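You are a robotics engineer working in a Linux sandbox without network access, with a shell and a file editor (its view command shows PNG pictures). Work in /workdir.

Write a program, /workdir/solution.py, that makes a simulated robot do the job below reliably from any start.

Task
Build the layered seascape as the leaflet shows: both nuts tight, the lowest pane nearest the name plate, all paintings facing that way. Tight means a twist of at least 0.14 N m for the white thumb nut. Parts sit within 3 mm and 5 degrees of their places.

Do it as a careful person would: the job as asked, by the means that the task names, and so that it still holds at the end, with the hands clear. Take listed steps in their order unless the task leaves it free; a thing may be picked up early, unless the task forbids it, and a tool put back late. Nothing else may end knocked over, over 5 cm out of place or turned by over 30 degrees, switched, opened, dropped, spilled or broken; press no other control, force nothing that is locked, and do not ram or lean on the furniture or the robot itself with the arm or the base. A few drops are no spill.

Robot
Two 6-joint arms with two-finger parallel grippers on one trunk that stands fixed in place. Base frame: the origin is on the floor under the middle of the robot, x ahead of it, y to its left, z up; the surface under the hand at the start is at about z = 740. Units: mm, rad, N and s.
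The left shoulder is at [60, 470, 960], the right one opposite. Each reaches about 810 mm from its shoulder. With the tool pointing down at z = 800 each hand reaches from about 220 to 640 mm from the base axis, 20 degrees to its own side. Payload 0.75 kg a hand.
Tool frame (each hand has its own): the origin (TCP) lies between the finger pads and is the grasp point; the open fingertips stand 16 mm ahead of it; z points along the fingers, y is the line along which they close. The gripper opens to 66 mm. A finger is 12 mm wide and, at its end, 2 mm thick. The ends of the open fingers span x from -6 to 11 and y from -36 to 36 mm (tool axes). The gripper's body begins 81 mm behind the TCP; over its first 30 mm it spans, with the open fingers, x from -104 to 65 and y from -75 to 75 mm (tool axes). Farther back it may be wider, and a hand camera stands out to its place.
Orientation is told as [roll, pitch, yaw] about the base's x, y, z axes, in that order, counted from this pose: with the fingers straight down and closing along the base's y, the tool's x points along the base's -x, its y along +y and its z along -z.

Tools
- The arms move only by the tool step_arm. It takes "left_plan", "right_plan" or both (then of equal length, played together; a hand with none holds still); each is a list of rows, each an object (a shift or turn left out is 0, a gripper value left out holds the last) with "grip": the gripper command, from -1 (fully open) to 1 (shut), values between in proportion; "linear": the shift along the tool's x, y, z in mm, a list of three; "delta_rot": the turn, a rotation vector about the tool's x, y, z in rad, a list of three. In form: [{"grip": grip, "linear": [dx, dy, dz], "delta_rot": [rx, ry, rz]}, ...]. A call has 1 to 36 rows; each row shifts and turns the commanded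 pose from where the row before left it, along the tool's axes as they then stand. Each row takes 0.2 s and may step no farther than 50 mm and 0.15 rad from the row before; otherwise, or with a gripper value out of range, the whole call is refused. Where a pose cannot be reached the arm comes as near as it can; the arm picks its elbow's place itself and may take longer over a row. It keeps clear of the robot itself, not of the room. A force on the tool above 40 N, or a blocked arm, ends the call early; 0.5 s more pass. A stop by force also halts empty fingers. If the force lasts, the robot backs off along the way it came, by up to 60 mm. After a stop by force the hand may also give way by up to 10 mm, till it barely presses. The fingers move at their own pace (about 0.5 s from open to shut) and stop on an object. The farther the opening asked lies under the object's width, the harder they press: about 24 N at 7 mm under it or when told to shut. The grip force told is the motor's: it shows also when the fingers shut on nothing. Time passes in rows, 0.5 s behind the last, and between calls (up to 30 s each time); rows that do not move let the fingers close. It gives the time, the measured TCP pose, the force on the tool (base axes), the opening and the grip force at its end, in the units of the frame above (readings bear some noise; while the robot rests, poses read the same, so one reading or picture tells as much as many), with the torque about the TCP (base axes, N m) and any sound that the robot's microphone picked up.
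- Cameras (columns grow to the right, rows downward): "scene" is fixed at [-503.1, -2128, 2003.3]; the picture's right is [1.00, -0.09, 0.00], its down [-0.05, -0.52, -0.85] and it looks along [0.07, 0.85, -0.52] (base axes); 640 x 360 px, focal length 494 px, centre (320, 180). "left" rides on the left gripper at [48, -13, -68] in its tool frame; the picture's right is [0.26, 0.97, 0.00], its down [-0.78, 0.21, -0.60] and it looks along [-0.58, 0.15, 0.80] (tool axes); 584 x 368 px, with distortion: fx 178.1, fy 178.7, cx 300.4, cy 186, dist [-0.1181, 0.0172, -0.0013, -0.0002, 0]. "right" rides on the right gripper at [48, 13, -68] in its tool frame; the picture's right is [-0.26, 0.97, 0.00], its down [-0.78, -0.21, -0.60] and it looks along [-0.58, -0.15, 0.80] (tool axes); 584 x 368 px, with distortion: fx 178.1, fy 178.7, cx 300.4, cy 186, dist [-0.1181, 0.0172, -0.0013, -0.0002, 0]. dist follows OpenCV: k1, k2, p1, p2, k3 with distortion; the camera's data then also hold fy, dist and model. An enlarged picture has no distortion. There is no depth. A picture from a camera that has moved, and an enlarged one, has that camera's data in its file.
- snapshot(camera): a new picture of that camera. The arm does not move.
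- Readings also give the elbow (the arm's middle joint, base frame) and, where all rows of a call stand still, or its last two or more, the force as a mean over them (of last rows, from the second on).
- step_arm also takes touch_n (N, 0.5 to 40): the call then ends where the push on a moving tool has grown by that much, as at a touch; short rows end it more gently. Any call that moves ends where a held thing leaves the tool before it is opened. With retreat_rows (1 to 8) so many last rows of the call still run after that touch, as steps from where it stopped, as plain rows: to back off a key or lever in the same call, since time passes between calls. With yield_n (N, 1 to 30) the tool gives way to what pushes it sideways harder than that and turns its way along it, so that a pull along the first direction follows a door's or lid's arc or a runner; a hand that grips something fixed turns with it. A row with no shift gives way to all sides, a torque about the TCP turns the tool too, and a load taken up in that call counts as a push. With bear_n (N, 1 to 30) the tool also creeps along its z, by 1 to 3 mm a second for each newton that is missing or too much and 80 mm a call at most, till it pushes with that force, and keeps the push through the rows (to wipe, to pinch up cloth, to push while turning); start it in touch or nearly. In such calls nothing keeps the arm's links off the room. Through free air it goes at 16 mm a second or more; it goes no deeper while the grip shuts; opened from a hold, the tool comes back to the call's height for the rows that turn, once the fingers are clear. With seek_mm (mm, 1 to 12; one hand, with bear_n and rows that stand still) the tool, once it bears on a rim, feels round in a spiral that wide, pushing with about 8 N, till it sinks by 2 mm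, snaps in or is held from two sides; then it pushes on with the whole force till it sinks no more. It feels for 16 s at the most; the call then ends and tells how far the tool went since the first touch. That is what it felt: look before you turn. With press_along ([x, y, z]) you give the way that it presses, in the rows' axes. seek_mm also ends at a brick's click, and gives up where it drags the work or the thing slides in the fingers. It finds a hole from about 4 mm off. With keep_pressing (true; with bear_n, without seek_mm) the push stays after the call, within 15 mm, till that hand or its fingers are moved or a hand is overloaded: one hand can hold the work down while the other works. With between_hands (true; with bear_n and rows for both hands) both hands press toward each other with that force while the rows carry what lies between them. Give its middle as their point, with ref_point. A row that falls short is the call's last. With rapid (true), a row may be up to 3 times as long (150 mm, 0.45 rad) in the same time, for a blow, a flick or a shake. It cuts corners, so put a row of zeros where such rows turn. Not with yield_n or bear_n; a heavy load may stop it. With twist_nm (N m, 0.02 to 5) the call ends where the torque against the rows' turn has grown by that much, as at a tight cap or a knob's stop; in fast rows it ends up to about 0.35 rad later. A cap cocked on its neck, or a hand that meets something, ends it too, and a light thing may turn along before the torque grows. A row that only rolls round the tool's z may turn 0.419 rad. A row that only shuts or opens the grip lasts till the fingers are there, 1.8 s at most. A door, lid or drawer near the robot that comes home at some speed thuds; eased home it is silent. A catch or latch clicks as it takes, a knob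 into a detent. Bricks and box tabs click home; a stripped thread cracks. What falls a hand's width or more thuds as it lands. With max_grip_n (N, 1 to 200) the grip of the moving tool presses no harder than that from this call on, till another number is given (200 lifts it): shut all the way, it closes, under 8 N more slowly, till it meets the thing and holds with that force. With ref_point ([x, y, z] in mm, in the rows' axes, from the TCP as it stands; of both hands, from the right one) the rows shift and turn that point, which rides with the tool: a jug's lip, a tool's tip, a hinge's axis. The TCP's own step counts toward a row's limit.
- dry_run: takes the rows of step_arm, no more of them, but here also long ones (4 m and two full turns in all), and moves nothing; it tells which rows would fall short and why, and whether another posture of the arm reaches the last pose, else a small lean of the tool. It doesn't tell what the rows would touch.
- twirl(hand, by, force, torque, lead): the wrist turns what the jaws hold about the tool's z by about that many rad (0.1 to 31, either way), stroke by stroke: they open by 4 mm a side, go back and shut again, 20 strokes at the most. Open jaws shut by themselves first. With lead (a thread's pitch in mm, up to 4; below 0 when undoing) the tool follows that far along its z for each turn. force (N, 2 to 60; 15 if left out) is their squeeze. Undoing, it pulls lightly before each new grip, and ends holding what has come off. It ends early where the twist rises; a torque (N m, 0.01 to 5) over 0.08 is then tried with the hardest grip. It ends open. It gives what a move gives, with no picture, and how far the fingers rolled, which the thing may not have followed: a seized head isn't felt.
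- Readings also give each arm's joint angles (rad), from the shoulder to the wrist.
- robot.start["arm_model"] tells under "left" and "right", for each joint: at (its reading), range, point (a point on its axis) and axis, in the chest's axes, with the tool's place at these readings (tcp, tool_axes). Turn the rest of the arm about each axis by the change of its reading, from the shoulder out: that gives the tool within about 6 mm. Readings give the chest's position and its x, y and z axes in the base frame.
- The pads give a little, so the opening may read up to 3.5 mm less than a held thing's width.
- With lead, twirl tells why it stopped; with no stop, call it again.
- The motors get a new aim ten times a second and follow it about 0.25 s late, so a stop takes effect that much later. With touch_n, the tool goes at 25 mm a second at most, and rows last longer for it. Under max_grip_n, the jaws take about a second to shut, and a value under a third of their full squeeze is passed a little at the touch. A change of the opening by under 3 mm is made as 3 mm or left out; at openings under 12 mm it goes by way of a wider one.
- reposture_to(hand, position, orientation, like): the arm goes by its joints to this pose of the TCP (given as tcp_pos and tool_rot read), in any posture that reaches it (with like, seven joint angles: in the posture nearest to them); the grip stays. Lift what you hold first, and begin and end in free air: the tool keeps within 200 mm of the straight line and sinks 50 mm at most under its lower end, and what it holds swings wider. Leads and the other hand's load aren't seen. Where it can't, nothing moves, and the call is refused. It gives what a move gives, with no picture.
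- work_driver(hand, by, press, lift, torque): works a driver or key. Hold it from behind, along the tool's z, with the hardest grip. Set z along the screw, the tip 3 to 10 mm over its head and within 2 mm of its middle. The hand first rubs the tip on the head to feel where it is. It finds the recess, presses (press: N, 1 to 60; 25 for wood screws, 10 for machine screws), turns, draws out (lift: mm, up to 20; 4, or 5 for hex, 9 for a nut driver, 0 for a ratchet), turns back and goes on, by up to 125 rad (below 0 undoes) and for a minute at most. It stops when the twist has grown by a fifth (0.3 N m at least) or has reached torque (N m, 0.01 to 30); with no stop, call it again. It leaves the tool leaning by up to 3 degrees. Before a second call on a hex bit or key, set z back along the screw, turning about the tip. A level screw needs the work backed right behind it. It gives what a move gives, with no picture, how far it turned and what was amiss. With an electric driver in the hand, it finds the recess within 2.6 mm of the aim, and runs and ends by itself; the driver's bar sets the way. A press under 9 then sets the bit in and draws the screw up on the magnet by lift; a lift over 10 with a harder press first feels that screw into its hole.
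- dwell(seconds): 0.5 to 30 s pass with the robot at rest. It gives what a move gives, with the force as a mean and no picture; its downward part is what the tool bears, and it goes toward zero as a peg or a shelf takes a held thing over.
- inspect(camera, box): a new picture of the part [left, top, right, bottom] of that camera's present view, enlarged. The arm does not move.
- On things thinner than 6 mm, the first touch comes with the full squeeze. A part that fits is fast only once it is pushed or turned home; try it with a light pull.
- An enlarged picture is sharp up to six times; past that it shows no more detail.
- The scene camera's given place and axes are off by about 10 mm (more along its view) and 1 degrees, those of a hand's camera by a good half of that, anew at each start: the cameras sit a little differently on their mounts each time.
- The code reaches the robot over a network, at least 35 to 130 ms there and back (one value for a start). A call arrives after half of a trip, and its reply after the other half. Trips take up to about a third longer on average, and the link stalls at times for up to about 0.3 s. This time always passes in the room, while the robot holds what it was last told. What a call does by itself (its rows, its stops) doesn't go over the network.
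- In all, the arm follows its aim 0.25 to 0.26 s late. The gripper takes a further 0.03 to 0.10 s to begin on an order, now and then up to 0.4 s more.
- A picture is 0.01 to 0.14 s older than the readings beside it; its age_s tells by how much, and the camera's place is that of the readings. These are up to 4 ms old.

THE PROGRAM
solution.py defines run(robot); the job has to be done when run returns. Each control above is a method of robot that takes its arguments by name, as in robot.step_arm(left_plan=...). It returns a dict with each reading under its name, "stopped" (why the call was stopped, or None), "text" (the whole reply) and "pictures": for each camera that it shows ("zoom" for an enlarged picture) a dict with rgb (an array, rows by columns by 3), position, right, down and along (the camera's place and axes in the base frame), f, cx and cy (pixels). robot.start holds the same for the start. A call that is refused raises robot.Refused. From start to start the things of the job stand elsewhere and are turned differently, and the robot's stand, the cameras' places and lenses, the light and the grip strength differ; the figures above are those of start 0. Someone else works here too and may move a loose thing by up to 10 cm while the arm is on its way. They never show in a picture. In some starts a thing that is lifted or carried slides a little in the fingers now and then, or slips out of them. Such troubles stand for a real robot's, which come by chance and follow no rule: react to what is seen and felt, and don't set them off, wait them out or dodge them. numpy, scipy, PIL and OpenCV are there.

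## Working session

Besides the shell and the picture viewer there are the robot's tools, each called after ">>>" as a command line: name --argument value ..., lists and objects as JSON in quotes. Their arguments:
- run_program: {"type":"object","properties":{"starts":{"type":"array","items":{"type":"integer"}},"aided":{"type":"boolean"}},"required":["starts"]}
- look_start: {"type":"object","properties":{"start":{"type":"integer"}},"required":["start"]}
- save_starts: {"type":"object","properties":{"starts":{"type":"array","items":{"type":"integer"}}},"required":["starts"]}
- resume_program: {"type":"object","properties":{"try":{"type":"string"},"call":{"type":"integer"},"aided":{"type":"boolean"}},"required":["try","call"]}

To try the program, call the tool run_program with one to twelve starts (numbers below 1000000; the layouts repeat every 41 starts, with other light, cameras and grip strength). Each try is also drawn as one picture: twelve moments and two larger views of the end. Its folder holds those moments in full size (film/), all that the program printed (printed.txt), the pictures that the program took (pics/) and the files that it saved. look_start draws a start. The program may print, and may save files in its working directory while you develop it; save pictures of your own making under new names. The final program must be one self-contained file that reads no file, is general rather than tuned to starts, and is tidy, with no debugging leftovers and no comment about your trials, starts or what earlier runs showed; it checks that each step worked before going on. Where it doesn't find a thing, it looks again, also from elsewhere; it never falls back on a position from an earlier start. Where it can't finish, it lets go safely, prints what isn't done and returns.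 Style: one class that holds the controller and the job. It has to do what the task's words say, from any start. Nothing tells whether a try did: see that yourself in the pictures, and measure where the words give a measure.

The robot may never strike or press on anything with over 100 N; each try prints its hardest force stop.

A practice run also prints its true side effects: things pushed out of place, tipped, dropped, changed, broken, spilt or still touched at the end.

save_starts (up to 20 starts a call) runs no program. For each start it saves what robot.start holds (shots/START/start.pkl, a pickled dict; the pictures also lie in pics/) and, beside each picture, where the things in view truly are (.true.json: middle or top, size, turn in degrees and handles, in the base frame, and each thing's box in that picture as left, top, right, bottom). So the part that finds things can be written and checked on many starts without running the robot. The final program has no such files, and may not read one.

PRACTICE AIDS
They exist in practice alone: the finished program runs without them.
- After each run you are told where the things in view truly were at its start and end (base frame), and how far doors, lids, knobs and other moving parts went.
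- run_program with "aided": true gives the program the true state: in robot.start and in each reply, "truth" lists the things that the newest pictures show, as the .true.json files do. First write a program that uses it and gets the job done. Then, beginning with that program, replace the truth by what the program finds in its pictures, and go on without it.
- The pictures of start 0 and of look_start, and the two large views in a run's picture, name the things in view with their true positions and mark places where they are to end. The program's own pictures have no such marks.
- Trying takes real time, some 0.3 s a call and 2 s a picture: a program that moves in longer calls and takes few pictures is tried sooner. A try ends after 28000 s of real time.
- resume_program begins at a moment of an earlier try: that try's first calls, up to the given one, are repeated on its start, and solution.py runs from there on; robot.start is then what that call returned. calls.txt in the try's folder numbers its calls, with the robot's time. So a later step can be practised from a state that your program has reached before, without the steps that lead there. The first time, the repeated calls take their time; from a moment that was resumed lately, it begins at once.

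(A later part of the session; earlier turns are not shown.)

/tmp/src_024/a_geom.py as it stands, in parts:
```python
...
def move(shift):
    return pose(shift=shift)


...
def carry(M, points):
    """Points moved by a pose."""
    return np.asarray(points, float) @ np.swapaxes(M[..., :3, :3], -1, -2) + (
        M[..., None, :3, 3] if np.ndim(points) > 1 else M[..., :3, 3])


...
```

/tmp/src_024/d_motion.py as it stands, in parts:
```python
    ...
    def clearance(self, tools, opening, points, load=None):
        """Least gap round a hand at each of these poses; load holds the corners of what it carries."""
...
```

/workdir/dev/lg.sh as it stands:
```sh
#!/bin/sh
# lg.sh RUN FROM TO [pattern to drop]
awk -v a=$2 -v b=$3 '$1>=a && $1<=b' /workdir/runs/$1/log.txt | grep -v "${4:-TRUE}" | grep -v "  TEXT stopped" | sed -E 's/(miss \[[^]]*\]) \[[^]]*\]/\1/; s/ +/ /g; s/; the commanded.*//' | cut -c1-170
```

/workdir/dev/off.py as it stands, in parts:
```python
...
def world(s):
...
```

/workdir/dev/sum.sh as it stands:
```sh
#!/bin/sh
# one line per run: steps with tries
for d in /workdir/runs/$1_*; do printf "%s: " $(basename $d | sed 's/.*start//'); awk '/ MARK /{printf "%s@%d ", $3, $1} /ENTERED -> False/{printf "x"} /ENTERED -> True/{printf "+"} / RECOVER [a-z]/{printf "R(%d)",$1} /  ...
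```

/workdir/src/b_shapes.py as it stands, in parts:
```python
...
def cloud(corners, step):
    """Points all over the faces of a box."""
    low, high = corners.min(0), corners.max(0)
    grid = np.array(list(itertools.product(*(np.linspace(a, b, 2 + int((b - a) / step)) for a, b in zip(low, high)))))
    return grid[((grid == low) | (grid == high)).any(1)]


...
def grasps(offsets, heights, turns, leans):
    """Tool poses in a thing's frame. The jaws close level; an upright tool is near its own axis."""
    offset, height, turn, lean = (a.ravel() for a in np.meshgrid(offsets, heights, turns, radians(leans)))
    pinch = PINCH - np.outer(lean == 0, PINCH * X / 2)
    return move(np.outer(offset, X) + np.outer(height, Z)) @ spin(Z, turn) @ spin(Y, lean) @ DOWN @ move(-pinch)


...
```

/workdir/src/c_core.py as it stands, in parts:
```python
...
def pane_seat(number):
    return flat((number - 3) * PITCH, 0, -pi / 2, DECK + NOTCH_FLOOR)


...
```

>>> run_program --starts '[174,178,205,209,182,186,188,190,196,199,203,207]' --aided true

```text
start 174: the program ran to its end; ended at 838 s after 505 calls; force stops 0; side effects: none; picture: runs/026_start174/film.png
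truly, at the start (base frame, mm): seascape base middle [530.0, 19.0, 778.0], turned -91.0 degrees; light bar middle [351.0, 5.0, 758.0], turned -172.0 degrees; notched rail middle [542.0, 158.0, 763.0], turned 89.0 degrees; notched rail middle [538.0, -120.0, 763.0], turned -91.0 degrees; sand pane middle [396.0, -254.0, 775.0], turned -91.0 degrees; surf pane middle [389.0, 296.0, 781.0], turned -91.0 degrees; wave pane middle [506.0, -256.0, 787.0], turned -91.0 degrees; boat pane middle [474.0, 295.0, 793.0], turned -91.0 degrees; lighthouse pane middle [559.0, 294.0, 799.0], turned -91.0 degrees; hill pane middle [621.0, -277.0, 805.0], turned -91.0 degrees; sunset pane middle [652.0, 312.0, 811.0], turned -91.0 degrees; white thumb nut middle [542.0, -239.0, 759.0], turned 33.0 degrees; white thumb nut middle [434.0, 206.0, 759.0], turned -133.0 degrees; seascape board middle [600.0, 18.0, 751.0], turned -91.0 degrees
truly, at the end (base frame, mm): seascape base middle [444.0, 9.0, 778.0], turned -95.0 degrees; light bar middle [445.0, 9.0, 771.0], turned -95.0 degrees; notched rail middle [450.0, 74.0, 785.0], turned 85.0 degrees; notched rail middle [439.0, -56.0, 785.0], turned -95.0 degrees; sand pane middle [379.0, 15.0, 806.0], turned -95.0 degrees; surf pane middle [401.0, 14.0, 812.0], turned -95.0 degrees; wave pane middle [422.0, 11.0, 818.0], turned -95.0 degrees; boat pane middle [445.0, 9.0, 824.0], turned -95.0 degrees; lighthouse pane middle [466.0, 7.0, 830.0], turned -95.0 degrees; hill pane middle [488.0, 5.0, 836.0], turned -95.0 degrees; sunset pane middle [510.0, 3.0, 842.0], turned -95.0 degrees; white thumb nut middle [438.0, -62.0, 807.0], turned 41.0 degrees; white thumb nut middle [451.0, 81.0, 807.0], turned -42.0 degrees; teal t-shirt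 middle [524.0, -620.0, 770.0], its own corners (two of the hem, then the upper outer ends) [[446.0, -599.0, 742.0], [512.0, -649.0, 745.0], [511.0, -706.0, 741.0], [468.0, -531.0, 741.0]], the middle of its top edge [622.0, -645.0, 749.0], 18% lying open; blue glass block middle [625.0, 478.0, 751.0], turned 75.0 degrees

start 178: the program ran to its end; ended at 960 s after 545 calls; force stops 0; side effects: none; picture: runs/026_start178/film.png
truly, at the start (base frame, mm): seascape base middle [523.0, 25.0, 778.0], turned -90.0 degrees; light bar middle [354.0, 41.0, 758.0], turned 167.0 degrees; notched rail middle [533.0, 165.0, 763.0], turned 90.0 degrees; notched rail middle [537.0, -215.0, 763.0], turned -2.0 degrees; sand pane middle [393.0, -250.0, 775.0], turned -90.0 degrees; surf pane middle [377.0, 300.0, 781.0], turned -90.0 degrees; wave pane middle [503.0, -250.0, 787.0], turned -90.0 degrees; boat pane middle [462.0, 300.0, 793.0], turned -90.0 degrees; lighthouse pane middle [547.0, 300.0, 799.0], turned -90.0 degrees; hill pane middle [618.0, -270.0, 805.0], turned -90.0 degrees; sunset pane middle [640.0, 320.0, 811.0], turned -90.0 degrees; white thumb nut middle [372.0, 148.0, 759.0], turned -7.0 degrees; white thumb nut middle [409.0, 204.0, 759.0], turned 140.0 degrees; seascape board middle [593.0, 25.0, 751.0], turned -90.0 degrees; teal t-shirt middle [523.0, -620.0, 770.0], its own corners (two of the hem, then the upper outer ends) [[446.0, -599.0, 742.0], [512.0, -649.0, 745.0], [511.0, -706.0, 741.0], [468.0, -531.0, 741.0]], the middle of its top edge [622.0, -645.0, 749.0], 18% lying open
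truly, at the end (base frame, mm): seascape base middle [434.0, 26.0, 778.0], turned -94.0 degrees; light bar middle [434.0, 26.0, 771.0], turned -94.0 degrees; notched rail middle [438.0, 91.0, 785.0], turned 86.0 degrees; notched rail middle [430.0, -40.0, 785.0], turned -94.0 degrees; sand pane middle [368.0, 30.0, 806.0], turned -94.0 degrees; surf pane middle [390.0, 28.0, 812.0], turned -94.0 degrees; wave pane middle [412.0, 27.0, 818.0], turned -94.0 degrees; boat pane middle [434.0, 25.0, 824.0], turned -93.0 degrees; lighthouse pane middle [456.0, 24.0, 830.0], turned -94.0 degrees; hill pane middle [475.0, 23.0, 836.0], turned -93.0 degrees; sunset pane middle [500.0, 21.0, 842.0], turned -94.0 degrees; white thumb nut middle [429.0, -46.0, 807.0], turned 84.0 degrees; teal t-shirt middle [523.0, -620.0, 770.0], its own corners (two of the hem, then the upper outer ends) [[446.0, -599.0, 742.0], [512.0, -649.0, 745.0], [511.0, -706.0, 741.0], [468.0, -531.0, 741.0]], the middle of its top edge [622.0, -645.0, 749.0], 18% lying open; blue glass block middle [625.0, 478.0, 751.0], turned 75.0 degrees

start 205: the program ran to its end; ended at 954 s after 551 calls; force stops 0; side effects: none; picture: runs/026_start205/film.png
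truly, at the start (base frame, mm): seascape base middle [535.0, 30.0, 778.0], turned -90.0 degrees; light bar middle [388.0, 13.0, 758.0], turned 10.0 degrees; notched rail middle [545.0, 169.0, 763.0], turned 90.0 degrees; notched rail middle [544.0, -144.0, 763.0], turned 91.0 degrees; sand pane middle [405.0, -245.0, 775.0], turned -90.0 degrees; surf pane middle [390.0, 305.0, 781.0], turned -90.0 degrees; wave pane middle [515.0, -245.0, 787.0], turned -90.0 degrees; boat pane middle [475.0, 305.0, 793.0], turned -90.0 degrees; lighthouse pane middle [560.0, 305.0, 799.0], turned -90.0 degrees; hill pane middle [630.0, -265.0, 805.0], turned -90.0 degrees; sunset pane middle [653.0, 325.0, 811.0], turned -90.0 degrees; white thumb nut middle [466.0, -101.0, 759.0], turned 167.0 degrees; white thumb nut middle [422.0, 285.0, 759.0], turned -178.0 degrees; seascape board middle [605.0, 30.0, 751.0], turned -90.0 degrees
truly, at the end (base frame, mm): seascape base middle [430.0, 25.0, 778.0], turned -90.0 degrees; light bar middle [430.0, 25.0, 771.0], turned 90.0 degrees; notched rail middle [430.0, 90.0, 785.0], turned 90.0 degrees; notched rail middle [430.0, -41.0, 785.0], turned -90.0 degrees; sand pane middle [364.0, 25.0, 806.0], turned -90.0 degrees; surf pane middle [386.0, 25.0, 812.0], turned -90.0 degrees; wave pane middle [408.0, 24.0, 818.0], turned -90.0 degrees; boat pane middle [430.0, 25.0, 824.0], turned -90.0 degrees; lighthouse pane middle [452.0, 25.0, 830.0], turned -90.0 degrees; hill pane middle [474.0, 24.0, 836.0], turned -90.0 degrees; sunset pane middle [496.0, 24.0, 842.0], turned -90.0 degrees; white thumb nut middle [430.0, -47.0, 807.0], turned 177.0 degrees; white thumb nut middle [431.0, 96.0, 807.0], turned -82.0 degrees; teal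 t-shirt middle [523.0, -620.0, 770.0], its own corners (two of the hem, then the upper outer ends) [[446.0, -599.0, 742.0], [512.0, -649.0, 745.0], [511.0, -706.0, 741.0], [468.0, -531.0, 741.0]], the middle of its top edge [622.0, -645.0, 749.0], 18% lying open; blue glass block middle [625.0, 478.0, 751.0], turned 75.0 degrees

start 209: the program ran to its end; ended at 845 s after 501 calls; force stops 0; side effects: none; picture: runs/026_start209/film.png
truly, at the start (base frame, mm): seascape base middle [531.0, 26.0, 778.0], turned -91.0 degrees; light bar middle [370.0, 65.0, 758.0], turned -152.0 degrees; notched rail middle [544.0, 165.0, 763.0], turned 89.0 degrees; notched rail middle [539.0, -113.0, 763.0], turned -91.0 degrees; sand pane middle [396.0, -247.0, 775.0], turned -91.0 degrees; surf pane middle [391.0, 304.0, 781.0], turned -91.0 degrees; wave pane middle [506.0, -249.0, 787.0], turned -91.0 degrees; boat pane middle [476.0, 302.0, 793.0], turned -91.0 degrees; lighthouse pane middle [561.0, 301.0, 799.0], turned -91.0 degrees; hill pane middle [621.0, -271.0, 805.0], turned -91.0 degrees; sunset pane middle [654.0, 319.0, 811.0], turned -91.0 degrees; white thumb nut middle [459.0, -198.0, 759.0], turned 127.0 degrees; white thumb nut middle [420.0, 204.0, 759.0], turned 76.0 degrees; seascape board middle [601.0, 25.0, 751.0], turned -91.0 degrees
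truly, at the end (base frame, mm): seascape base middle [423.0, 18.0, 778.0], turned -94.0 degrees; light bar middle [423.0, 17.0, 771.0], turned -94.0 degrees; notched rail middle [428.0, 83.0, 785.0], turned 86.0 degrees; notched rail middle [418.0, -48.0, 785.0], turned -94.0 degrees; sand pane middle [357.0, 22.0, 806.0], turned -94.0 degrees; surf pane middle [379.0, 21.0, 812.0], turned -94.0 degrees; wave pane middle [401.0, 19.0, 818.0], turned -94.0 degrees; boat pane middle [423.0, 18.0, 824.0], turned -94.0 degrees; lighthouse pane middle [445.0, 16.0, 830.0], turned -94.0 degrees; hill pane middle [467.0, 14.0, 836.0], turned -94.0 degrees; sunset pane middle [489.0, 13.0, 842.0], turned -94.0 degrees; white thumb nut middle [417.0, -54.0, 807.0], turned -41.0 degrees; white thumb nut middle [428.0, 89.0, 807.0], turned -104.0 degrees; teal t-shirt middle [523.0, -620.0, 770.0], its own corners (two of the hem, then the upper outer ends) [[446.0, -599.0, 742.0], [512.0, -649.0, 745.0], [511.0, -706.0, 741.0], [468.0, -531.0, 741.0]], the middle of its top edge [622.0, -645.0, 749.0], 18% lying open; blue glass block middle [625.0, 478.0, 751.0], turned 75.0 degrees

start 182: the program ran to its end; ended at 965 s after 550 calls; force stops 0; side effects: none; picture: runs/026_start182/film.png
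truly, at the start (base frame, mm): seascape base middle [508.0, -47.0, 778.0], turned -177.0 degrees; light bar middle [304.0, -105.0, 758.0], turned -2.0 degrees; notched rail middle [495.0, 117.0, 763.0], turned 89.0 degrees; notched rail middle [443.0, -177.0, 763.0], turned 92.0 degrees; sand pane middle [345.0, -294.0, 775.0], turned -91.0 degrees; surf pane middle [343.0, 256.0, 781.0], turned -91.0 degrees; wave pane middle [455.0, -296.0, 787.0], turned -91.0 degrees; boat pane middle [428.0, 254.0, 793.0], turned -91.0 degrees; lighthouse pane middle [513.0, 252.0, 799.0], turned -91.0 degrees; hill pane middle [569.0, -319.0, 805.0], turned -91.0 degrees; sunset pane middle [606.0, 270.0, 811.0], turned -91.0 degrees; white thumb nut middle [380.0, -279.0, 759.0], turned -171.0 degrees; white thumb nut middle [388.0, 326.0, 759.0], turned 110.0 degrees; seascape board middle [551.0, -24.0, 751.0], turned -91.0 degrees; seascape leaflet middle [723.0, -28.0, 883.0], turned -91.0 degrees
truly, at the end (base frame, mm): seascape base middle [379.0, -17.0, 778.0], turned -105.0 degrees; light bar middle [379.0, -17.0, 771.0], turned -105.0 degrees; notched rail middle [396.0, 47.0, 785.0], turned 75.0 degrees; notched rail middle [363.0, -80.0, 785.0], turned -105.0 degrees; sand pane middle [316.0, 1.0, 806.0], turned -105.0 degrees; surf pane middle [337.0, -5.0, 812.0], turned -105.0 degrees; wave pane middle [359.0, -11.0, 818.0], turned -105.0 degrees; boat pane middle [379.0, -17.0, 824.0], turned -105.0 degrees; lighthouse pane middle [401.0, -22.0, 830.0], turned -105.0 degrees; hill pane middle [420.0, -27.0, 836.0], turned -105.0 degrees; sunset pane middle [444.0, -34.0, 842.0], turned -105.0 degrees; white thumb nut middle [361.0, -86.0, 807.0],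 turned 14.0 degrees; white thumb nut middle [398.0, 53.0, 807.0], turned -166.0 degrees; blue glass block middle [575.0, 428.0, 751.0], turned 75.0 degrees; green glass block middle [572.0, 543.0, 751.0], turned -15.0 degrees; teal t-shirt middle [474.0, -670.0, 770.0], its own corners (two of the hem, then the upper outer ends) [[396.0, -649.0, 742.0], [462.0, -699.0, 745.0], [461.0, -756.0, 741.0], [419.0, -581.0, 741.0]], the middle of its top edge [572.0, -695.0, 749.0], 18% lying open

start 186: the program ran to its end; ended at 890 s after 515 calls; force stops 0; side effects: none; picture: runs/026_start186/film.png
truly, at the start (base frame, mm): seascape base middle [484.0, 30.0, 778.0], turned -88.0 degrees; light bar middle [352.0, -14.0, 758.0], turned 4.0 degrees; notched rail middle [490.0, 169.0, 763.0], turned 92.0 degrees; notched rail middle [498.0, -109.0, 763.0], turned -88.0 degrees; sand pane middle [362.0, -249.0, 775.0], turned -88.0 degrees; surf pane middle [331.0, 301.0, 781.0], turned -88.0 degrees; wave pane middle [472.0, -245.0, 787.0], turned -88.0 degrees; boat pane middle [416.0, 303.0, 793.0], turned -88.0 degrees; lighthouse pane middle [501.0, 306.0, 799.0], turned -88.0 degrees; hill pane middle [588.0, -262.0, 805.0], turned -88.0 degrees; sunset pane middle [593.0, 328.0, 811.0], turned -88.0 degrees; white thumb nut middle [407.0, -163.0, 759.0], turned -111.0 degrees; white thumb nut middle [313.0, 141.0, 759.0], turned -162.0 degrees; seascape board middle [554.0, 32.0, 751.0], turned -88.0 degrees; seascape leaflet middle [726.0, 37.0, 883.0], turned -88.0 degrees
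truly, at the end (base frame, mm): seascape base middle [395.0, 30.0, 778.0], turned -92.0 degrees; light bar middle [394.0, 30.0, 771.0], turned 88.0 degrees; notched rail middle [396.0, 96.0, 785.0], turned 88.0 degrees; notched rail middle [393.0, -35.0, 785.0], turned -92.0 degrees; sand pane middle [329.0, 33.0, 806.0], turned -92.0 degrees; surf pane middle [351.0, 32.0, 812.0], turned -92.0 degrees; wave pane middle [373.0, 31.0, 818.0], turned -91.0 degrees; boat pane middle [395.0, 31.0, 824.0], turned -91.0 degrees; lighthouse pane middle [417.0, 30.0, 830.0], turned -91.0 degrees; hill pane middle [439.0, 29.0, 836.0], turned -91.0 degrees; sunset pane middle [461.0, 28.0, 842.0], turned -91.0 degrees; white thumb nut middle [393.0, -41.0, 807.0], turned -111.0 degrees; white thumb nut middle [397.0, 102.0, 807.0], turned 14.0 degrees; teal t-shirt middle [474.0, -570.0, 770.0], its own corners (two of the hem, then the upper outer ends) [[396.0, -549.0, 742.0], [462.0, -599.0, 745.0], [461.0, -656.0, 741.0], [418.0, -481.0, 741.0]], the middle of its top edge [572.0, -595.0, 749.0], 18% lying open; blue glass block middle [575.0, 528.0, 751.0], turned 75.0 degrees

start 188: the program ran to its end; ended at 964 s after 560 calls; force stops 0; side effects: none; picture: runs/026_start188/film.png
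truly, at the start (base frame, mm): seascape base middle [433.0, 40.0, 778.0], turned 90.0 degrees; light bar middle [434.0, 278.0, 758.0], turned -10.0 degrees; notched rail middle [545.0, 169.0, 763.0], turned 90.0 degrees; notched rail middle [515.0, -133.0, 763.0], turned 85.0 degrees; sand pane middle [405.0, -245.0, 775.0], turned -90.0 degrees; surf pane middle [390.0, 305.0, 781.0], turned -90.0 degrees; wave pane middle [515.0, -245.0, 787.0], turned -90.0 degrees; boat pane middle [475.0, 305.0, 793.0], turned -90.0 degrees; lighthouse pane middle [560.0, 305.0, 799.0], turned -90.0 degrees; hill pane middle [630.0, -265.0, 805.0], turned -90.0 degrees; sunset pane middle [652.0, 325.0, 811.0], turned -90.0 degrees; white thumb nut middle [564.0, -221.0, 759.0], turned 149.0 degrees; white thumb nut middle [421.0, 167.0, 759.0], turned -38.0 degrees; seascape board middle [605.0, 30.0, 751.0], turned -90.0 degrees
truly, at the end (base frame, mm): seascape base middle [438.0, 28.0, 778.0], turned -86.0 degrees; light bar middle [439.0, 27.0, 771.0], turned 94.0 degrees; notched rail middle [442.0, -38.0, 785.0], turned -86.0 degrees; notched rail middle [434.0, 93.0, 785.0], turned 94.0 degrees; sand pane middle [372.0, 23.0, 806.0], turned -86.0 degrees; surf pane middle [394.0, 25.0, 812.0], turned -86.0 degrees; wave pane middle [416.0, 26.0, 818.0], turned -87.0 degrees; boat pane middle [438.0, 28.0, 824.0], turned -86.0 degrees; lighthouse pane middle [458.0, 29.0, 830.0], turned -87.0 degrees; hill pane middle [480.0, 30.0, 836.0], turned -87.0 degrees; sunset pane middle [504.0, 32.0, 842.0], turned -86.0 degrees; white thumb nut middle [443.0, -44.0, 807.0], turned 55.0 degrees; white thumb nut middle [434.0, 99.0, 807.0], turned -36.0 degrees; teal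 t-shirt middle [524.0, -620.0, 770.0], its own corners (two of the hem, then the upper outer ends) [[446.0, -599.0, 742.0], [512.0, -649.0, 745.0], [511.0, -706.0, 741.0], [468.0, -531.0, 741.0]], the middle of its top edge [622.0, -645.0, 749.0], 18% lying open; blue glass block middle [625.0, 478.0, 751.0], turned 75.0 degrees

start 190: the program ran to its end; ended at 201 s after 110 calls; force stops 0; side effects: none; picture: runs/026_start190/film.png
truly, at the start (base frame, mm): seascape base middle [529.0, 21.0, 778.0], turned -90.0 degrees; light bar middle [344.0, -61.0, 758.0], turned -2.0 degrees; notched rail middle [538.0, 161.0, 763.0], turned 90.0 degrees; notched rail middle [540.0, -118.0, 763.0], turned -90.0 degrees; sand pane middle [402.0, -255.0, 775.0], turned -90.0 degrees; surf pane middle [382.0, 295.0, 781.0], turned -90.0 degrees; wave pane middle [512.0, -254.0, 787.0], turned -90.0 degrees; boat pane middle [467.0, 296.0, 793.0], turned -90.0 degrees; lighthouse pane middle [552.0, 296.0, 799.0], turned -90.0 degrees; hill pane middle [627.0, -273.0, 805.0], turned -90.0 degrees; sunset pane middle [645.0, 317.0, 811.0], turned -90.0 degrees; white thumb nut middle [430.0, -194.0, 759.0], turned 27.0 degrees; white thumb nut middle [416.0, 176.0, 759.0], turned -94.0 degrees; teal t-shirt middle [523.0, -620.0, 770.0], its own corners (two of the hem, then the upper outer ends) [[446.0, -599.0, 742.0], [512.0, -649.0, 745.0], [511.0, -706.0, 741.0], [468.0, -531.0, 741.0]], the middle of its top edge [622.0, -645.0, 749.0], 18% lying open; seascape board middle [599.0, 22.0, 751.0], turned -90.0 degrees
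truly, at the end (base frame, mm): seascape base middle [529.0, 21.0, 778.0], turned -90.0 degrees; light bar middle [530.0, 21.0, 771.0], turned 91.0 degrees; notched rail middle [538.0, 161.0, 763.0], turned 90.0 degrees; notched rail middle [531.0, -94.0, 767.0], turned -78.0 degrees; sand pane middle [402.0, -255.0, 775.0], turned -90.0 degrees; surf pane middle [382.0, 295.0, 781.0], turned -90.0 degrees; wave pane middle [512.0, -254.0, 787.0], turned -90.0 degrees; boat pane middle [467.0, 296.0, 793.0], turned -90.0 degrees; lighthouse pane middle [552.0, 296.0, 799.0], turned -90.0 degrees; hill pane middle [627.0, -273.0, 805.0], turned -90.0 degrees; sunset pane middle [645.0, 317.0, 811.0], turned -90.0 degrees; white thumb nut middle [430.0, -194.0, 759.0], turned 27.0 degrees; white thumb nut middle [416.0, 176.0, 759.0], turned -94.0 degrees; seascape board middle [599.0, 22.0, 751.0], turned -90.0 degrees; seascape leaflet middle [771.0, 23.0, 883.0], turned -90.0 degrees; blue glass block middle [625.0, 478.0, 751.0], turned 75.0 degrees
Traceback (most recent call last):
  File "solution.py", line 1943, in g
    r.say(name.upper(),*[getattr(x,'name',x) for x in a if isinstance(x,str) or hasattr(x,'name')]); out=f(s,*a,**k)
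                                                                                                         ~^^^^^^^^^^
  File "solution.py", line 1761, in stage
    raise RuntimeError(f"no hand can take the {thing.name} to its place")
RuntimeError: no hand can take the rail to its place

start 196: the program ran to its end; ended at 848 s after 495 calls; force stops 0; side effects: none; picture: runs/026_start196/film.png
truly, at the start (base frame, mm): seascape base middle [539.0, -33.0, 778.0], turned -89.0 degrees; light bar middle [406.0, -62.0, 758.0], turned -1.0 degrees; notched rail middle [547.0, 106.0, 763.0], turned 91.0 degrees; notched rail middle [551.0, -172.0, 763.0], turned -89.0 degrees; sand pane middle [414.0, -310.0, 775.0], turned -89.0 degrees; surf pane middle [390.0, 240.0, 781.0], turned -89.0 degrees; wave pane middle [523.0, -308.0, 787.0], turned -89.0 degrees; boat pane middle [475.0, 241.0, 793.0], turned -89.0 degrees; lighthouse pane middle [560.0, 242.0, 799.0], turned -89.0 degrees; hill pane middle [639.0, -326.0, 805.0], turned -89.0 degrees; sunset pane middle [652.0, 264.0, 811.0], turned -89.0 degrees; white thumb nut middle [598.0, -289.0, 759.0], turned 10.0 degrees; white thumb nut middle [543.0, 341.0, 759.0], turned 24.0 degrees; seascape board middle [609.0, -32.0, 751.0], turned -89.0 degrees
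truly, at the end (base frame, mm): seascape base middle [428.0, -4.0, 778.0], turned -91.0 degrees; light bar middle [428.0, -4.0, 771.0], turned -91.0 degrees; notched rail middle [429.0, 61.0, 785.0], turned 89.0 degrees; notched rail middle [428.0, -70.0, 785.0], turned -91.0 degrees; sand pane middle [362.0, -4.0, 806.0], turned -90.0 degrees; surf pane middle [384.0, -4.0, 812.0], turned -90.0 degrees; wave pane middle [406.0, -4.0, 818.0], turned -91.0 degrees; boat pane middle [429.0, -4.0, 824.0], turned -90.0 degrees; lighthouse pane middle [450.0, -5.0, 830.0], turned -91.0 degrees; hill pane middle [472.0, -5.0, 836.0], turned -90.0 degrees; sunset pane middle [494.0, -5.0, 842.0], turned -90.0 degrees; white thumb nut middle [427.0, -76.0, 807.0], turned 106.0 degrees; white thumb nut middle [429.0, 67.0, 807.0], turned -155.0 degrees; blue glass block middle [625.0, 428.0, 751.0], turned 75.0 degrees

start 199: the program ran to its end; ended at 157 s after 90 calls; force stops 0; side effects: none; picture: runs/026_start199/film.png
truly, at the start (base frame, mm): seascape base middle [535.0, 14.0, 778.0], turned -90.0 degrees; light bar middle [376.0, 4.0, 758.0], turned -152.0 degrees; notched rail middle [546.0, 153.0, 763.0], turned 90.0 degrees; notched rail middle [470.0, -183.0, 763.0], turned 1.0 degrees; sand pane middle [404.0, -261.0, 775.0], turned -90.0 degrees; surf pane middle [392.0, 290.0, 781.0], turned -90.0 degrees; wave pane middle [514.0, -261.0, 787.0], turned -90.0 degrees; boat pane middle [477.0, 289.0, 793.0], turned -90.0 degrees; lighthouse pane middle [562.0, 289.0, 799.0], turned -90.0 degrees; hill pane middle [629.0, -282.0, 805.0], turned -90.0 degrees; sunset pane middle [654.0, 308.0, 811.0], turned -90.0 degrees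; white thumb nut middle [554.0, -223.0, 759.0], turned -30.0 degrees; white thumb nut middle [367.0, 122.0, 759.0], turned 162.0 degrees; seascape board middle [605.0, 13.0, 751.0], turned -90.0 degrees
truly, at the end (base frame, mm): seascape base middle [535.0, 14.0, 778.0], turned -90.0 degrees; light bar middle [535.0, 14.0, 771.0], turned -90.0 degrees; notched rail middle [535.0, 80.0, 785.0], turned 90.0 degrees; notched rail middle [470.0, -183.0, 763.0], turned 1.0 degrees; sand pane middle [404.0, -261.0, 775.0], turned -90.0 degrees; surf pane middle [392.0, 290.0, 781.0], turned -90.0 degrees; wave pane middle [514.0, -261.0, 787.0], turned -90.0 degrees; boat pane middle [477.0, 289.0, 793.0], turned -90.0 degrees; lighthouse pane middle [562.0, 289.0, 799.0], turned -90.0 degrees; hill pane middle [629.0, -282.0, 805.0], turned -90.0 degrees; sunset pane middle [654.0, 308.0, 811.0], turned -90.0 degrees; white thumb nut middle [554.0, -223.0, 759.0], turned -30.0 degrees; white thumb nut middle [367.0, 122.0, 759.0], turned 162.0 degrees; seascape board middle [605.0, 13.0, 751.0], turned -90.0 degrees; seascape leaflet middle [777.0, 13.0, 883.0], turned -90.0 degrees; blue glass block middle [625.0, 478.0, 751.0], turned 75.0 degrees
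Traceback (most recent call last):
  File "solution.py", line 1943, in g
    r.say(name.upper(),*[getattr(x,'name',x) for x in a if isinstance(x,str) or hasattr(x,'name')]); out=f(s,*a,**k)
                                                                                                         ~^^^^^^^^^^
  File "solution.py", line 1761, in stage
    raise RuntimeError(f"no hand can take the {thing.name} to its place")
RuntimeError: no hand can take the rail to its place

start 203: the program ran to its end; ended at 1187 s after 617 calls; force stops 0; side effects: none; picture: runs/026_start203/film.png
truly, at the start (base frame, mm): seascape base middle [535.0, 25.0, 778.0], turned -90.0 degrees; light bar middle [407.0, -1.0, 758.0], turned 3.0 degrees; notched rail middle [423.0, 228.0, 763.0], turned -2.0 degrees; notched rail middle [475.0, -208.0, 763.0], turned -2.0 degrees; sand pane middle [406.0, -251.0, 775.0], turned -90.0 degrees; surf pane middle [388.0, 299.0, 781.0], turned -90.0 degrees; wave pane middle [516.0, -250.0, 787.0], turned -90.0 degrees; boat pane middle [473.0, 299.0, 793.0], turned -90.0 degrees; lighthouse pane middle [558.0, 300.0, 799.0], turned -90.0 degrees; hill pane middle [631.0, -270.0, 805.0], turned -90.0 degrees; sunset pane middle [651.0, 320.0, 811.0], turned -90.0 degrees; white thumb nut middle [573.0, -222.0, 759.0], turned 75.0 degrees; white thumb nut middle [525.0, 308.0, 759.0], turned 37.0 degrees; seascape board middle [605.0, 25.0, 751.0], turned -90.0 degrees
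truly, at the end (base frame, mm): seascape base middle [428.0, 34.0, 778.0], turned -95.0 degrees; light bar middle [428.0, 35.0, 771.0], turned 85.0 degrees; notched rail middle [434.0, 99.0, 785.0], turned 85.0 degrees; notched rail middle [422.0, -31.0, 785.0], turned -95.0 degrees; sand pane middle [362.0, 40.0, 806.0], turned -95.0 degrees; surf pane middle [384.0, 39.0, 812.0], turned -95.0 degrees; wave pane middle [406.0, 36.0, 818.0], turned -95.0 degrees; boat pane middle [428.0, 35.0, 824.0], turned -95.0 degrees; lighthouse pane middle [448.0, 32.0, 830.0], turned -95.0 degrees; hill pane middle [472.0, 30.0, 836.0], turned -95.0 degrees; sunset pane middle [494.0, 28.0, 842.0], turned -95.0 degrees; white thumb nut middle [421.0, -37.0, 807.0], turned -9.0 degrees; white thumb nut middle [434.0, 106.0, 807.0], turned 169.0 degrees; teal t-shirt middle [523.0, -620.0, 770.0], its own corners (two of the hem, then the upper outer ends) [[446.0, -599.0, 742.0], [512.0, -649.0, 745.0], [511.0, -706.0, 741.0], [468.0, -531.0, 741.0]], the middle of its top edge [622.0, -645.0, 749.0], 18% lying open; blue glass block middle [625.0, 478.0, 751.0], turned 75.0 degrees

start 207: the program ran to its end; ended at 976 s after 552 calls; force stops 0; side effects: none; picture: runs/026_start207/film.png
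truly, at the start (base frame, mm): seascape base middle [477.0, 42.0, 778.0], turned -90.0 degrees; light bar middle [327.0, 42.0, 758.0], turned 0.0 degrees; notched rail middle [487.0, 182.0, 763.0], turned 90.0 degrees; notched rail middle [488.0, -97.0, 763.0], turned -90.0 degrees; sand pane middle [348.0, -233.0, 775.0], turned -90.0 degrees; surf pane middle [332.0, 317.0, 781.0], turned -90.0 degrees; wave pane middle [458.0, -233.0, 787.0], turned -90.0 degrees; boat pane middle [417.0, 317.0, 793.0], turned -90.0 degrees; lighthouse pane middle [502.0, 317.0, 799.0], turned -90.0 degrees; hill pane middle [573.0, -252.0, 805.0], turned -90.0 degrees; sunset pane middle [594.0, 338.0, 811.0], turned -90.0 degrees; white thumb nut middle [284.0, 162.0, 759.0], turned 100.0 degrees; white thumb nut middle [469.0, 320.0, 759.0], turned -176.0 degrees; seascape board middle [547.0, 42.0, 751.0], turned -90.0 degrees; seascape leaflet middle [719.0, 43.0, 883.0], turned -90.0 degrees
truly, at the end (base frame, mm): seascape base middle [411.0, 29.0, 778.0], turned -95.0 degrees; light bar middle [411.0, 30.0, 771.0], turned 85.0 degrees; notched rail middle [417.0, 94.0, 785.0], turned 85.0 degrees; notched rail middle [405.0, -36.0, 785.0], turned -95.0 degrees; sand pane middle [345.0, 35.0, 806.0], turned -95.0 degrees; surf pane middle [367.0, 33.0, 812.0], turned -95.0 degrees; wave pane middle [388.0, 31.0, 818.0], turned -95.0 degrees; boat pane middle [411.0, 29.0, 824.0], turned -95.0 degrees; lighthouse pane middle [435.0, 27.0, 830.0], turned -95.0 degrees; hill pane middle [452.0, 25.0, 836.0], turned -95.0 degrees; sunset pane middle [476.0, 23.0, 842.0], turned -95.0 degrees; white thumb nut middle [404.0, -42.0, 807.0], turned 73.0 degrees; white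 thumb nut middle [417.0, 101.0, 807.0], turned 66.0 degrees; teal t-shirt middle [473.0, -570.0, 770.0], its own corners (two of the hem, then the upper outer ends) [[396.0, -549.0, 742.0], [462.0, -599.0, 745.0], [461.0, -656.0, 741.0], [418.0, -481.0, 741.0]], the middle of its top edge [572.0, -595.0, 749.0], 18% lying open; blue glass block middle [575.0, 528.0, 751.0], turned 75.0 degrees
```

```bash
cd /workdir; dev/sum.sh 026; grep -c STRAIGHTEN runs/026_*/log.txt; dev/lg.sh 026_start190 85 120; dev/lg.sh 026_start199 80 100
```

```text
174: found@47 +bar@70 ++rails@114 near@125 +n+nnuts@289 Lsa(289)+sand@318 Lsu(318)+surf@350 Lwa(350)+wave@380 Lbo(380)+boat@413 Lli(413)+lighthouse@443 Lhi(443)+hill@473 Lsu(473)+sunset@503 
178: found@47 +bar@71 d++rails@132 dnear@160 +n+nnuts@331 Lsa(331)+sand@360 Lsu(360)+surf@390 Lwa(390)+wave@420 Lbo(420)+boat@453 Lli(453)+lighthouse@483 Lhi(483)+hill@513 Lsu(513)+sunset@543 
182: found@47 +bar@71 dS(81)R(81)Lra(83)d++rails@146 near@179 +n+nnuts@336 Lsa(336)+sand@366 Lsu(366)+surf@396 Lwa(396)+wave@426 Lbo(426)+boat@458 Lli(458)+lighthouse@488 Lhi(488)+hill@518 Lsu(518)+sunset@548 
186: found@47 S(56)R(56)Lli(58)+bar@85 ++rails@131 near@142 +n+nnuts@300 Lsa(300)+sand@330 Lsu(330)+surf@360 Lwa(360)+wave@390 Lbo(390)+boat@423 Lli(423)+lighthouse@453 Lhi(453)+hill@483 Lsu(483)+sunset@513 
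188: found@46 +bar@68 d++rails@128 ddnear@204 +n+nnuts@345 Lsa(345)+sand@374 Lsu(374)+surf@406 Lwa(406)+wave@436 Lbo(436)+boat@468 Lli(468)+lighthouse@498 Lhi(498)+hill@528 Lsu(528)+sunset@558 
190: found@47 S(56)R(56)Lli(58)+bar@85 S(95)R(95)Lra(97)
196: found@46 +bar@68 ++rails@112 dnear@140 +n+nnuts@282 Lsa(282)+sand@311 Lsu(311)+surf@341 Lwa(341)+wave@371 Lbo(371)+boat@403 Lli(403)+lighthouse@433 Lhi(433)+hill@463 Lsu(463)+sunset@493 
199: found@47 +bar@69 +
203: found@47 +bar@69 d+d+rails@145 Lli(145)Lli(158)Lli(160)Lli(173)Lli(175)Lli(188)ddnear@234 +n+nnuts@402 Lsa(402)+sand@431 Lsu(431)+surf@461 Lwa(461)+wave@491 Lbo(491)+boat@524 Lli(524)+lighthouse@554 Lhi(554)+hill@584 Lsu(584)+sunset@615 
205: found@47 +bar@70 d++rails@130 dnear@158 +n+nnuts@309 Lsa(309)+sand@339 Lsu(339)+surf@369 Lwa(369)+wave@399 Lbo(399)+boat@431 Lli(431)+lighthouse@461 Lhi(461)Lhi(472)tLhi(474)+hill@503 Lsu(503)x+sunset@549 
207: found@48 +bar@71 ++rails@115 ddnear@159 Lnu(162)t+n+nnuts@324 Lsa(324)+sand@353 Lsu(353)+surf@383 Lwa(383)+wave@413 Lbo(413)+boat@446 Lli(446)+lighthouse@476 Lhi(476)+Lhi(506)Lhi(519)hill@521 Lsu(521)+sunset@550 
209: found@48 +bar@71 ++rails@115 near@126 +n+nnuts@288 Lsa(288)+sand@317 Lsu(317)+surf@347 Lwa(347)+wave@377 Lbo(377)+boat@409 Lli(409)+lighthouse@439 Lhi(439)+hill@469 Lsu(469)+sunset@499 
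runs/026_start174/log.txt:0
runs/026_start178/log.txt:0
runs/026_start182/log.txt:0
runs/026_start186/log.txt:0
runs/026_start188/log.txt:0
runs/026_start190/log.txt:0
runs/026_start196/log.txt:0
runs/026_start199/log.txt:0
runs/026_start203/log.txt:0
runs/026_start205/log.txt:0
runs/026_start207/log.txt:2
runs/026_start209/log.txt:0
85 see base True 0.87/170/1.2 0.90/180/1.5 0.91/178/0.7 moved (0.0,0.0,0.1|-0.1,-0.0,-0.1) pose (527.3,20.2,749.9|0.0,-0.1,0.2)
85 see light bar True 0.96/122/1.8 0.97/122/0.7 0.97/123/0.3 moved (0.2,-0.3,0.5|-0.0,0.0,0.2) pose (0.2,-0.2,13.5|0.0,0.0,0.1)
85 REVIEW -> None
85 MOUNT -> None
85 MARK bar t 147.4
85 MOUNT rail
85 STAGE rail
85 PLAN rail ('right', 0, 0.6, 49.5, '(17.4,0.0,23.0|0.0,24.0,0.0)')
85 STAGE -> ..
85 PICK rail
85 TAKE_HOLD rail
86 travel left True [ 300. 330. 1000.] miss [ 2.25 -0.6 0.07]
88 travel right True [ 520.25 -119.02 807.98] miss [-1.62 1.47 1.01]
89 see rail True 0.79/244/1.1 0.79/243/0.8 0.79/243/0.5 moved (0.2,-1.0,-0.8|-0.0,-0.0,0.0) pose (537.6,-118.3,750.0|0.0,-0.0,-179.7)
90 glide right True miss [-0.88 -1.05 -0.68] F [2.9, 4.2, 3.8] op 50.0 
91 glide right True miss [-1.23 1.32 1.02] F [-12.1, -11.5, 4.3] op 50.0 
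92 glide right True miss [0.08 1.39 0.4 ] F [-9.9, -8.3, 4.7] op 50.0 
93 grip right 0 -> 32.9 25.3
93 TAKE_HOLD -> True
94 glide right True miss [0.94 1.17 2.32] F [-1.7, -1.7, -8.0] op 32.9 in base (11.0,-136.0,37.4|0.2,0.6,-179.8)
94 PICK -> True
94 INSERT right
95 STOPPED step_arm stopped in row 8 (right hand): the held thing left the tool
95 RECOVER right rail
95 RELEASE right rail base
96 grip right 49.5 -> 49.8 0.0
97 glide right True miss [ 0.51 -0.9 -1.08] F [-2.2, -2.8, -7.7] op 49.8 
97 RELEASE -> None
97 LOCATE rail
99 travel right True [418.57 -32.92 938.35] miss [-1.26 1.12 4.83]
100 see base True 0.77/117/0.5 0.77/118/0.4 0.78/115/0.4 moved (-0.5,0.5,-0.2|0.0,0.1,0.1) pose (527.2,20.1,749.9|-0.0,-0.1,0.2)
100 see rail False 0.07/135/0.1 0.07/131/0.4 0.33/143/2.3 moved (-0.0,-0.0,0.0|0.0,0.0,0.0) pose (0.0,-65.6,22.0|0.0,0.0,180.0)
101 travel right True [ 485.53 -105.41 960.49] miss [-1.95 1.09 2.33]
102 see base True 0.84/129/0.4 0.84/128/0.4 0.84/128/0.4 moved (-0.5,0.1,-0.3|0.0,0.1,0.1) pose (527.3,20.2,749.9|0.0,-0.1,0.3)
102 see rail False 0.11/158/0.3 0.11/156/0.3 0.31/139/2.4 moved (0.0,0.0,0.0|0.0,0.0,-0.0) pose (0.0,-65.6,22.0|0.0,0.0,180.0)
103 travel right True [ 300. -330. 1000.] miss [ 0.09 -0.54 0.38]
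104 travel left True [514.06 63.12 939.02] miss [ 1.88 0.16 -6.87]
105 see base True 0.87/75/0.7 0.87/75/0.6 0.88/76/0.6 moved (0.2,-0.3,-0.2|-0.0,0.0,0.1) pose (527.2,20.1,749.9|0.0,-0.1,0.3)
105 see rail False 0.13/192/1.0 0.26/168/2.4 0.36/193/2.9 moved (-0.0,0.0,0.0|0.0,0.0,-0.0) pose (0.0,-65.6,22.0|0.0,0.0,180.0)
106 travel left True [ 300. 330. 1000.] miss [ 3.38 -1.14 -3.02]
107 travel right True [ 513.51 -116.53 960.84] miss [0.04 1.43 0.8 ]
108 see base True 0.77/117/0.4 0.77/117/0.3 0.77/117/0.3 moved (-0.5,-0.2,-0.2|0.0,0.1,-0.0) pose (527.2,20.1,749.9|0.0,-0.1,0.3)
108 see rail False 0.09/162/0.5 0.10/150/0.9 0.29/146/2.2 moved (0.0,0.0,0.0|0.0,0.0,0.0) pose (0.0,-65.6,22.0|0.0,0.0,180.0)
108 SEARCH rail
108 EXAMINE rail
109 travel right True [ 519.69 -133.51 897.43] miss [-1.11 1.01 1.24]
110 MATCH rail
110 see rail True 0.85/260/0.9 moved (4.6,0.2,2.2|-0.1,-2.5,0.0) pose (527.9,-81.7,767.0|-2.7,126.1,-126.0)
110 MATCH -> True
110 EXAMINE -> True
110 SEARCH -> None
110 LOCATE -> None
110 RECOVER -> None
110 STAGE rail
110 PLAN rail False
110 MAKE_WAY rail
110 PLAN rail False
110 MAKE_WAY -> False
110 PLAN rail False
110 Traceback (most recent call last):
80 glide left True miss [-0.87 -0.59 -0.84] F [-14.4, 11.8, 1.4] op 32.8 in base (-0.8,65.1,65.2|0.1,-0.1,0.0)
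81 see base True 0.86/115/0.6 0.86/116/0.3 0.86/116/0.2 moved (0.2,-0.1,0.0|0.0,-0.0,0.0) pose (535.6,16.6,749.9|-0.0,-0.0,0.0)
81 see rail True 0.74/270/2.1 0.74/269/1.4 0.74/269/0.7 moved (0.3,0.1,-0.1|0.0,0.1,-0.0) pose (9.3,-0.1,26.9|178.3,0.1,24.8)
82 glide left True miss [-0.55 0.26 -1.19] F [0.3, -0.5, 3.7] op 32.8 in base (-0.6,65.9,57.7|0.2,0.2,-0.1)
83 glide left True miss [-0.5 0.62 -0.25] F [2.6, -2.7, 4.7] op 32.8 in base (-0.6,66.2,49.7|0.1,0.1,-0.2)
84 glide left True miss [-0.34 0.28 -0.08] F [3.3, -3.4, 3.9] op 32.8 in base (-0.5,65.9,38.8|0.1,0.3,0.0)
85 glide left True miss [-0.09 0.46 0.06] F [1.1, -1.1, 4.4] op 32.8 in base (-0.1,66.1,30.0|0.0,0.1,0.0)
86 glide left True miss [-0.15 -0.68 0.99] F [3.8, -4.4, 4.0] op 32.8 in base (-0.1,65.9,23.0|-0.1,-0.0,-0.0)
86 ENTERED left
87 see base True 0.84/163/0.9 0.84/163/0.8 0.85/163/0.6 moved (0.2,0.0,-0.2|-0.0,-0.0,-0.0) pose (535.7,16.4,749.9|-0.0,-0.0,-0.0)
87 see rail True 0.70/269/1.9 0.70/269/0.8 0.70/269/0.4 moved (-0.2,0.0,-0.2|0.0,-0.0,-0.0) pose (9.0,-0.1,27.0|178.3,0.1,24.8)
87 ENTERED -> True
87 INSERT -> True
87 RELEASE left rail base
88 grip left 49.5 -> 49.9 0.0
89 glide left True miss [ 2.09 -1.44 5.91] F [13.0, -12.3, -5.1] op 49.9 
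89 RELEASE -> None
89 REVIEW left rail
90 see base True 0.81/156/0.8 0.82/156/0.4 0.81/156/0.3 moved (0.1,0.3,0.1|0.0,0.0,0.0) pose (535.7,16.5,749.9|-0.0,-0.0,-0.0)
90 see rail True 0.68/245/1.8 0.68/245/0.7 0.68/245/0.2 moved (-0.5,0.4,0.3|-0.1,-0.1,-0.0) pose (-0.4,65.9,22.1|-0.1,-0.1,-0.0)
90 REVIEW -> None
90 MOUNT -> None
90 MOUNT rail
90 STAGE rail
90 PLAN rail False
90 MAKE_WAY rail
90 PLAN rail False
90 PLAN rail False
90 PLAN rail False
90 PLAN rail False
90 PLAN rail False
90 MAKE_WAY -> False
90 PLAN rail False
90 Traceback (most recent call last):
```

```bash
cd /workdir && for s in 174 178 182 186 188 196 203 205 207 209; do echo "== $s"; awk '/ MARK /{print $1,"MARK",$3} /TRUE .* pane/{ if ($0 ~ /tilt=/) print $1,$3,$5,$6,$7,$NF} / RELEASE .* pane base/{print $1,"REL",$4}' runs/026_start$s/log.txt | awk '/MARK/{next} /REL/{rel[$3]=1; printf "| REL %s@%d ",$3,$1; next} rel[$2]{printf "%s@%d:%s ",$2,$1,$NF}' ; echo; done
```

```text
== 174
| REL sand@313 sand@317:tilt=0 | REL surf@345 surf@349:tilt=0 surf@374:tilt=0 | REL wave@375 wave@379:tilt=0 | REL boat@408 boat@412:tilt=0 | REL lighthouse@438 lighthouse@442:tilt=0 | REL hill@468 | REL sunset@498 sunset@502:tilt=0 
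== 178
| REL sand@355 sand@359:tilt=0 | REL surf@385 surf@389:tilt=0 | REL wave@415 wave@419:tilt=0 | REL boat@448 boat@452:tilt=0 | REL lighthouse@478 lighthouse@482:tilt=0 | REL hill@508 hill@512:tilt=0 boat@537:tilt=0 | REL sunset@538 hill@542:tilt=3 sunset@542:tilt=0 
== 182
| REL sand@361 sand@365:tilt=0 | REL surf@391 surf@395:tilt=0 sand@420:tilt=0 | REL wave@421 wave@425:tilt=0 | REL boat@453 boat@457:tilt=0 | REL lighthouse@483 lighthouse@487:tilt=0 boat@512:tilt=0 | REL hill@513 hill@517:tilt=0 | REL sunset@543 hill@547:tilt=2 sunset@547:tilt=0 hill@548:tilt=3 
== 186
| REL sand@325 sand@329:tilt=0 sand@354:tilt=0 | REL surf@355 surf@359:tilt=0 | REL wave@385 wave@389:tilt=0 | REL boat@418 boat@422:tilt=0 | REL lighthouse@448 lighthouse@452:tilt=0 | REL hill@478 hill@482:tilt=0 | REL sunset@508 sunset@512:tilt=0 
== 188
| REL sand@369 sand@373:tilt=0 | REL surf@401 surf@405:tilt=0 | REL wave@431 wave@435:tilt=0 | REL boat@463 boat@467:tilt=0 sand@492:tilt=0 | REL lighthouse@493 lighthouse@497:tilt=0 | REL hill@523 lighthouse@527:tilt=3 hill@527:tilt=0 | REL sunset@553 hill@557:tilt=3 
== 196
| REL sand@306 sand@310:tilt=0 sand@335:tilt=0 | REL surf@336 surf@340:tilt=0 | REL wave@366 wave@370:tilt=0 | REL boat@398 boat@402:tilt=0 | REL lighthouse@428 lighthouse@457:tilt=0 | REL hill@458 hill@462:tilt=0 | REL sunset@488 sunset@492:tilt=0 
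== 203
| REL sand@426 sand@455:tilt=0 | REL surf@456 surf@460:tilt=0 | REL wave@486 wave@490:tilt=0 | REL boat@519 wave@523:tilt=2 boat@523:tilt=0 | REL lighthouse@549 lighthouse@553:tilt=0 | REL hill@579 lighthouse@583:tilt=3 hill@583:tilt=0 | REL sunset@610 sunset@614:tilt=0 
== 205
| REL sand@334 sand@338:tilt=0 | REL surf@364 surf@368:tilt=0 | REL wave@394 wave@398:tilt=0 | REL boat@426 boat@430:tilt=0 | REL lighthouse@456 lighthouse@460:tilt=0 | REL hill@498 hill@502:tilt=0 | REL sunset@544 sunset@548:tilt=0 
== 207
| REL sand@348 sand@352:tilt=0 | REL surf@378 surf@382:tilt=0 | REL wave@408 wave@412:tilt=0 wave@440:tilt=0 | REL boat@441 | REL lighthouse@471 lighthouse@475:tilt=0 | REL hill@501 hill@505:tilt=2 | REL hill@516 lighthouse@521:tilt=4 hill@521:tilt=0 | REL sunset@545 hill@549:tilt=4 sunset@549:tilt=0 
== 209
| REL sand@312 sand@316:tilt=0 sand@341:tilt=0 | REL surf@342 surf@346:tilt=0 | REL wave@372 wave@376:tilt=0 | REL boat@404 boat@408:tilt=0 | REL lighthouse@434 lighthouse@438:tilt=0 | REL hill@464 hill@468:tilt=0 | REL sunset@494 sunset@498:tilt=0 
```

```bash
cd /workdir && cat > /tmp/c.py <<'E'
exec(open('/workdir/dev/off.py').read().split("if __name__")[0])
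B=world(0); P=carry(pane_seat(5),cloud(B.panes[5].shape.corners,1.0)); P=carry(move(900*Z),P); P=P[P[:,2]>1020]
for h in(13,10):
  for lean in(0,16,32,48,56,-32,-48,-56):
    g=grasps(0,122-h,0,lean)[0]; T=(move(900*Z)@pane_seat(6)@g)[None]
    print(h,lean,[round(float(B.clearance(T,o,P)[0]),1) for o in(4,9,13,21)])
E
python3 /tmp/c.py; for s in 178 182 188 203 207 174 209 196 205 186; do grep -E "PLAN (hill|sunset)" runs/026_start$s/log.txt | tail -3 | cut -c1-90; done
```

```text
13 0 [10.7, 8.5, 6.7, 3.1]
13 16 [8.8, 6.8, 5.2, 1.9]
13 32 [6.6, 4.8, 3.4, 0.7]
13 48 [3.4, 2.1, 1.0, -1.1]
13 56 [1.3, 0.3, -0.7, -2.3]
13 -32 [6.4, 4.8, 3.4, 0.5]
13 -48 [3.7, 2.4, 1.2, -1.0]
13 -56 [2.0, 0.8, -0.1, -1.9]
10 0 [12.0, 9.8, 8.0, 4.3]
10 16 [10.0, 8.0, 6.4, 3.3]
10 32 [7.9, 6.3, 4.9, 2.1]
10 48 [5.2, 3.9, 2.7, 0.7]
10 56 [3.3, 2.2, 1.4, -0.4]
10 -32 [7.7, 6.1, 4.7, 1.8]
10 -48 [5.2, 3.9, 2.7, 0.5]
10 -56 [3.7, 2.5, 1.5, -0.4]
483 PLAN hill pane ('right', 0, 2.0, 37.0, '(8.1,0.0,102.0|0.0,40.0,0.0)')
513 PLAN sunset pane ('left', 0, 5.5, 37.0, '(-8.1,0.0,114.0|-61.6,0.0,169.1)')
488 PLAN hill pane ('right', 0, 0.0, 37.0, '(5.4,0.0,104.8|0.0,16.0,0.0)')
518 PLAN sunset pane ('left', 0, 2.4, 37.0, '(-8.1,0.0,114.0|-61.6,0.0,169.1)')
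498 PLAN hill pane ('right', 0, 3.4, 37.0, '(18.1,0.0,102.0|0.0,40.0,0.0)')
528 PLAN sunset pane ('left', 0, 5.6, 37.0, '(-8.1,0.0,114.0|-61.6,0.0,169.1)')
554 PLAN hill pane ('right', 0, 2.3, 37.0, '(7.3,0.0,103.0|0.0,32.0,0.0)')
584 PLAN sunset pane ('left', 0, 6.0, 37.0, '(-8.1,0.0,114.0|-61.6,0.0,169.1)')
476 PLAN hill pane ('right', 0, 1.5, 37.0, '(7.3,0.0,103.0|0.0,32.0,0.0)')
506 PLAN hill pane ('left', 0, 0.1, 37.0, '(-6.4,0.0,104.0|-37.4,0.0,176.1)')
521 PLAN sunset pane ('left', 0, 1.0, 37.0, '(-6.4,0.0,116.0|-37.4,0.0,176.1)')
443 PLAN hill pane ('right', 0, 1.4, 37.0, '(7.3,0.0,103.0|0.0,32.0,0.0)')
473 PLAN sunset pane ('left', 0, 5.9, 37.0, '(-8.7,0.0,112.8|-73.2,0.0,164.4)')
439 PLAN hill pane ('right', 0, 1.6, 37.0, '(7.3,0.0,103.0|0.0,32.0,0.0)')
469 PLAN sunset pane ('left', 0, 5.6, 37.0, '(-8.1,0.0,114.0|-61.6,0.0,169.1)')
433 PLAN hill pane ('right', 0, 6.7, 37.0, '(-1.9,0.0,102.0|0.0,40.0,0.0)')
463 PLAN sunset pane ('left', 0, 5.1, 37.0, '(-8.1,0.0,114.0|-61.6,0.0,169.1)')
461 PLAN hill pane ('right', 0, 2.3, 37.0, '(8.1,0.0,102.0|0.0,40.0,0.0)')
474 PLAN hill pane ('right', 0, 3.8, 37.0, '(3.5,-0.0,105.8|61.6,-0.0,169.1)')
503 PLAN sunset pane ('left', 0, 7.0, 37.0, '(-8.1,0.0,114.0|-61.6,0.0,169.1)')
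453 PLAN hill pane ('right', 0, 1.3, 37.0, '(16.4,0.0,104.0|0.0,24.0,0.0)')
483 PLAN sunset pane ('left', 0, 0.6, 37.0, '(-6.4,0.0,116.0|-37.4,0.0,176.1)')
```

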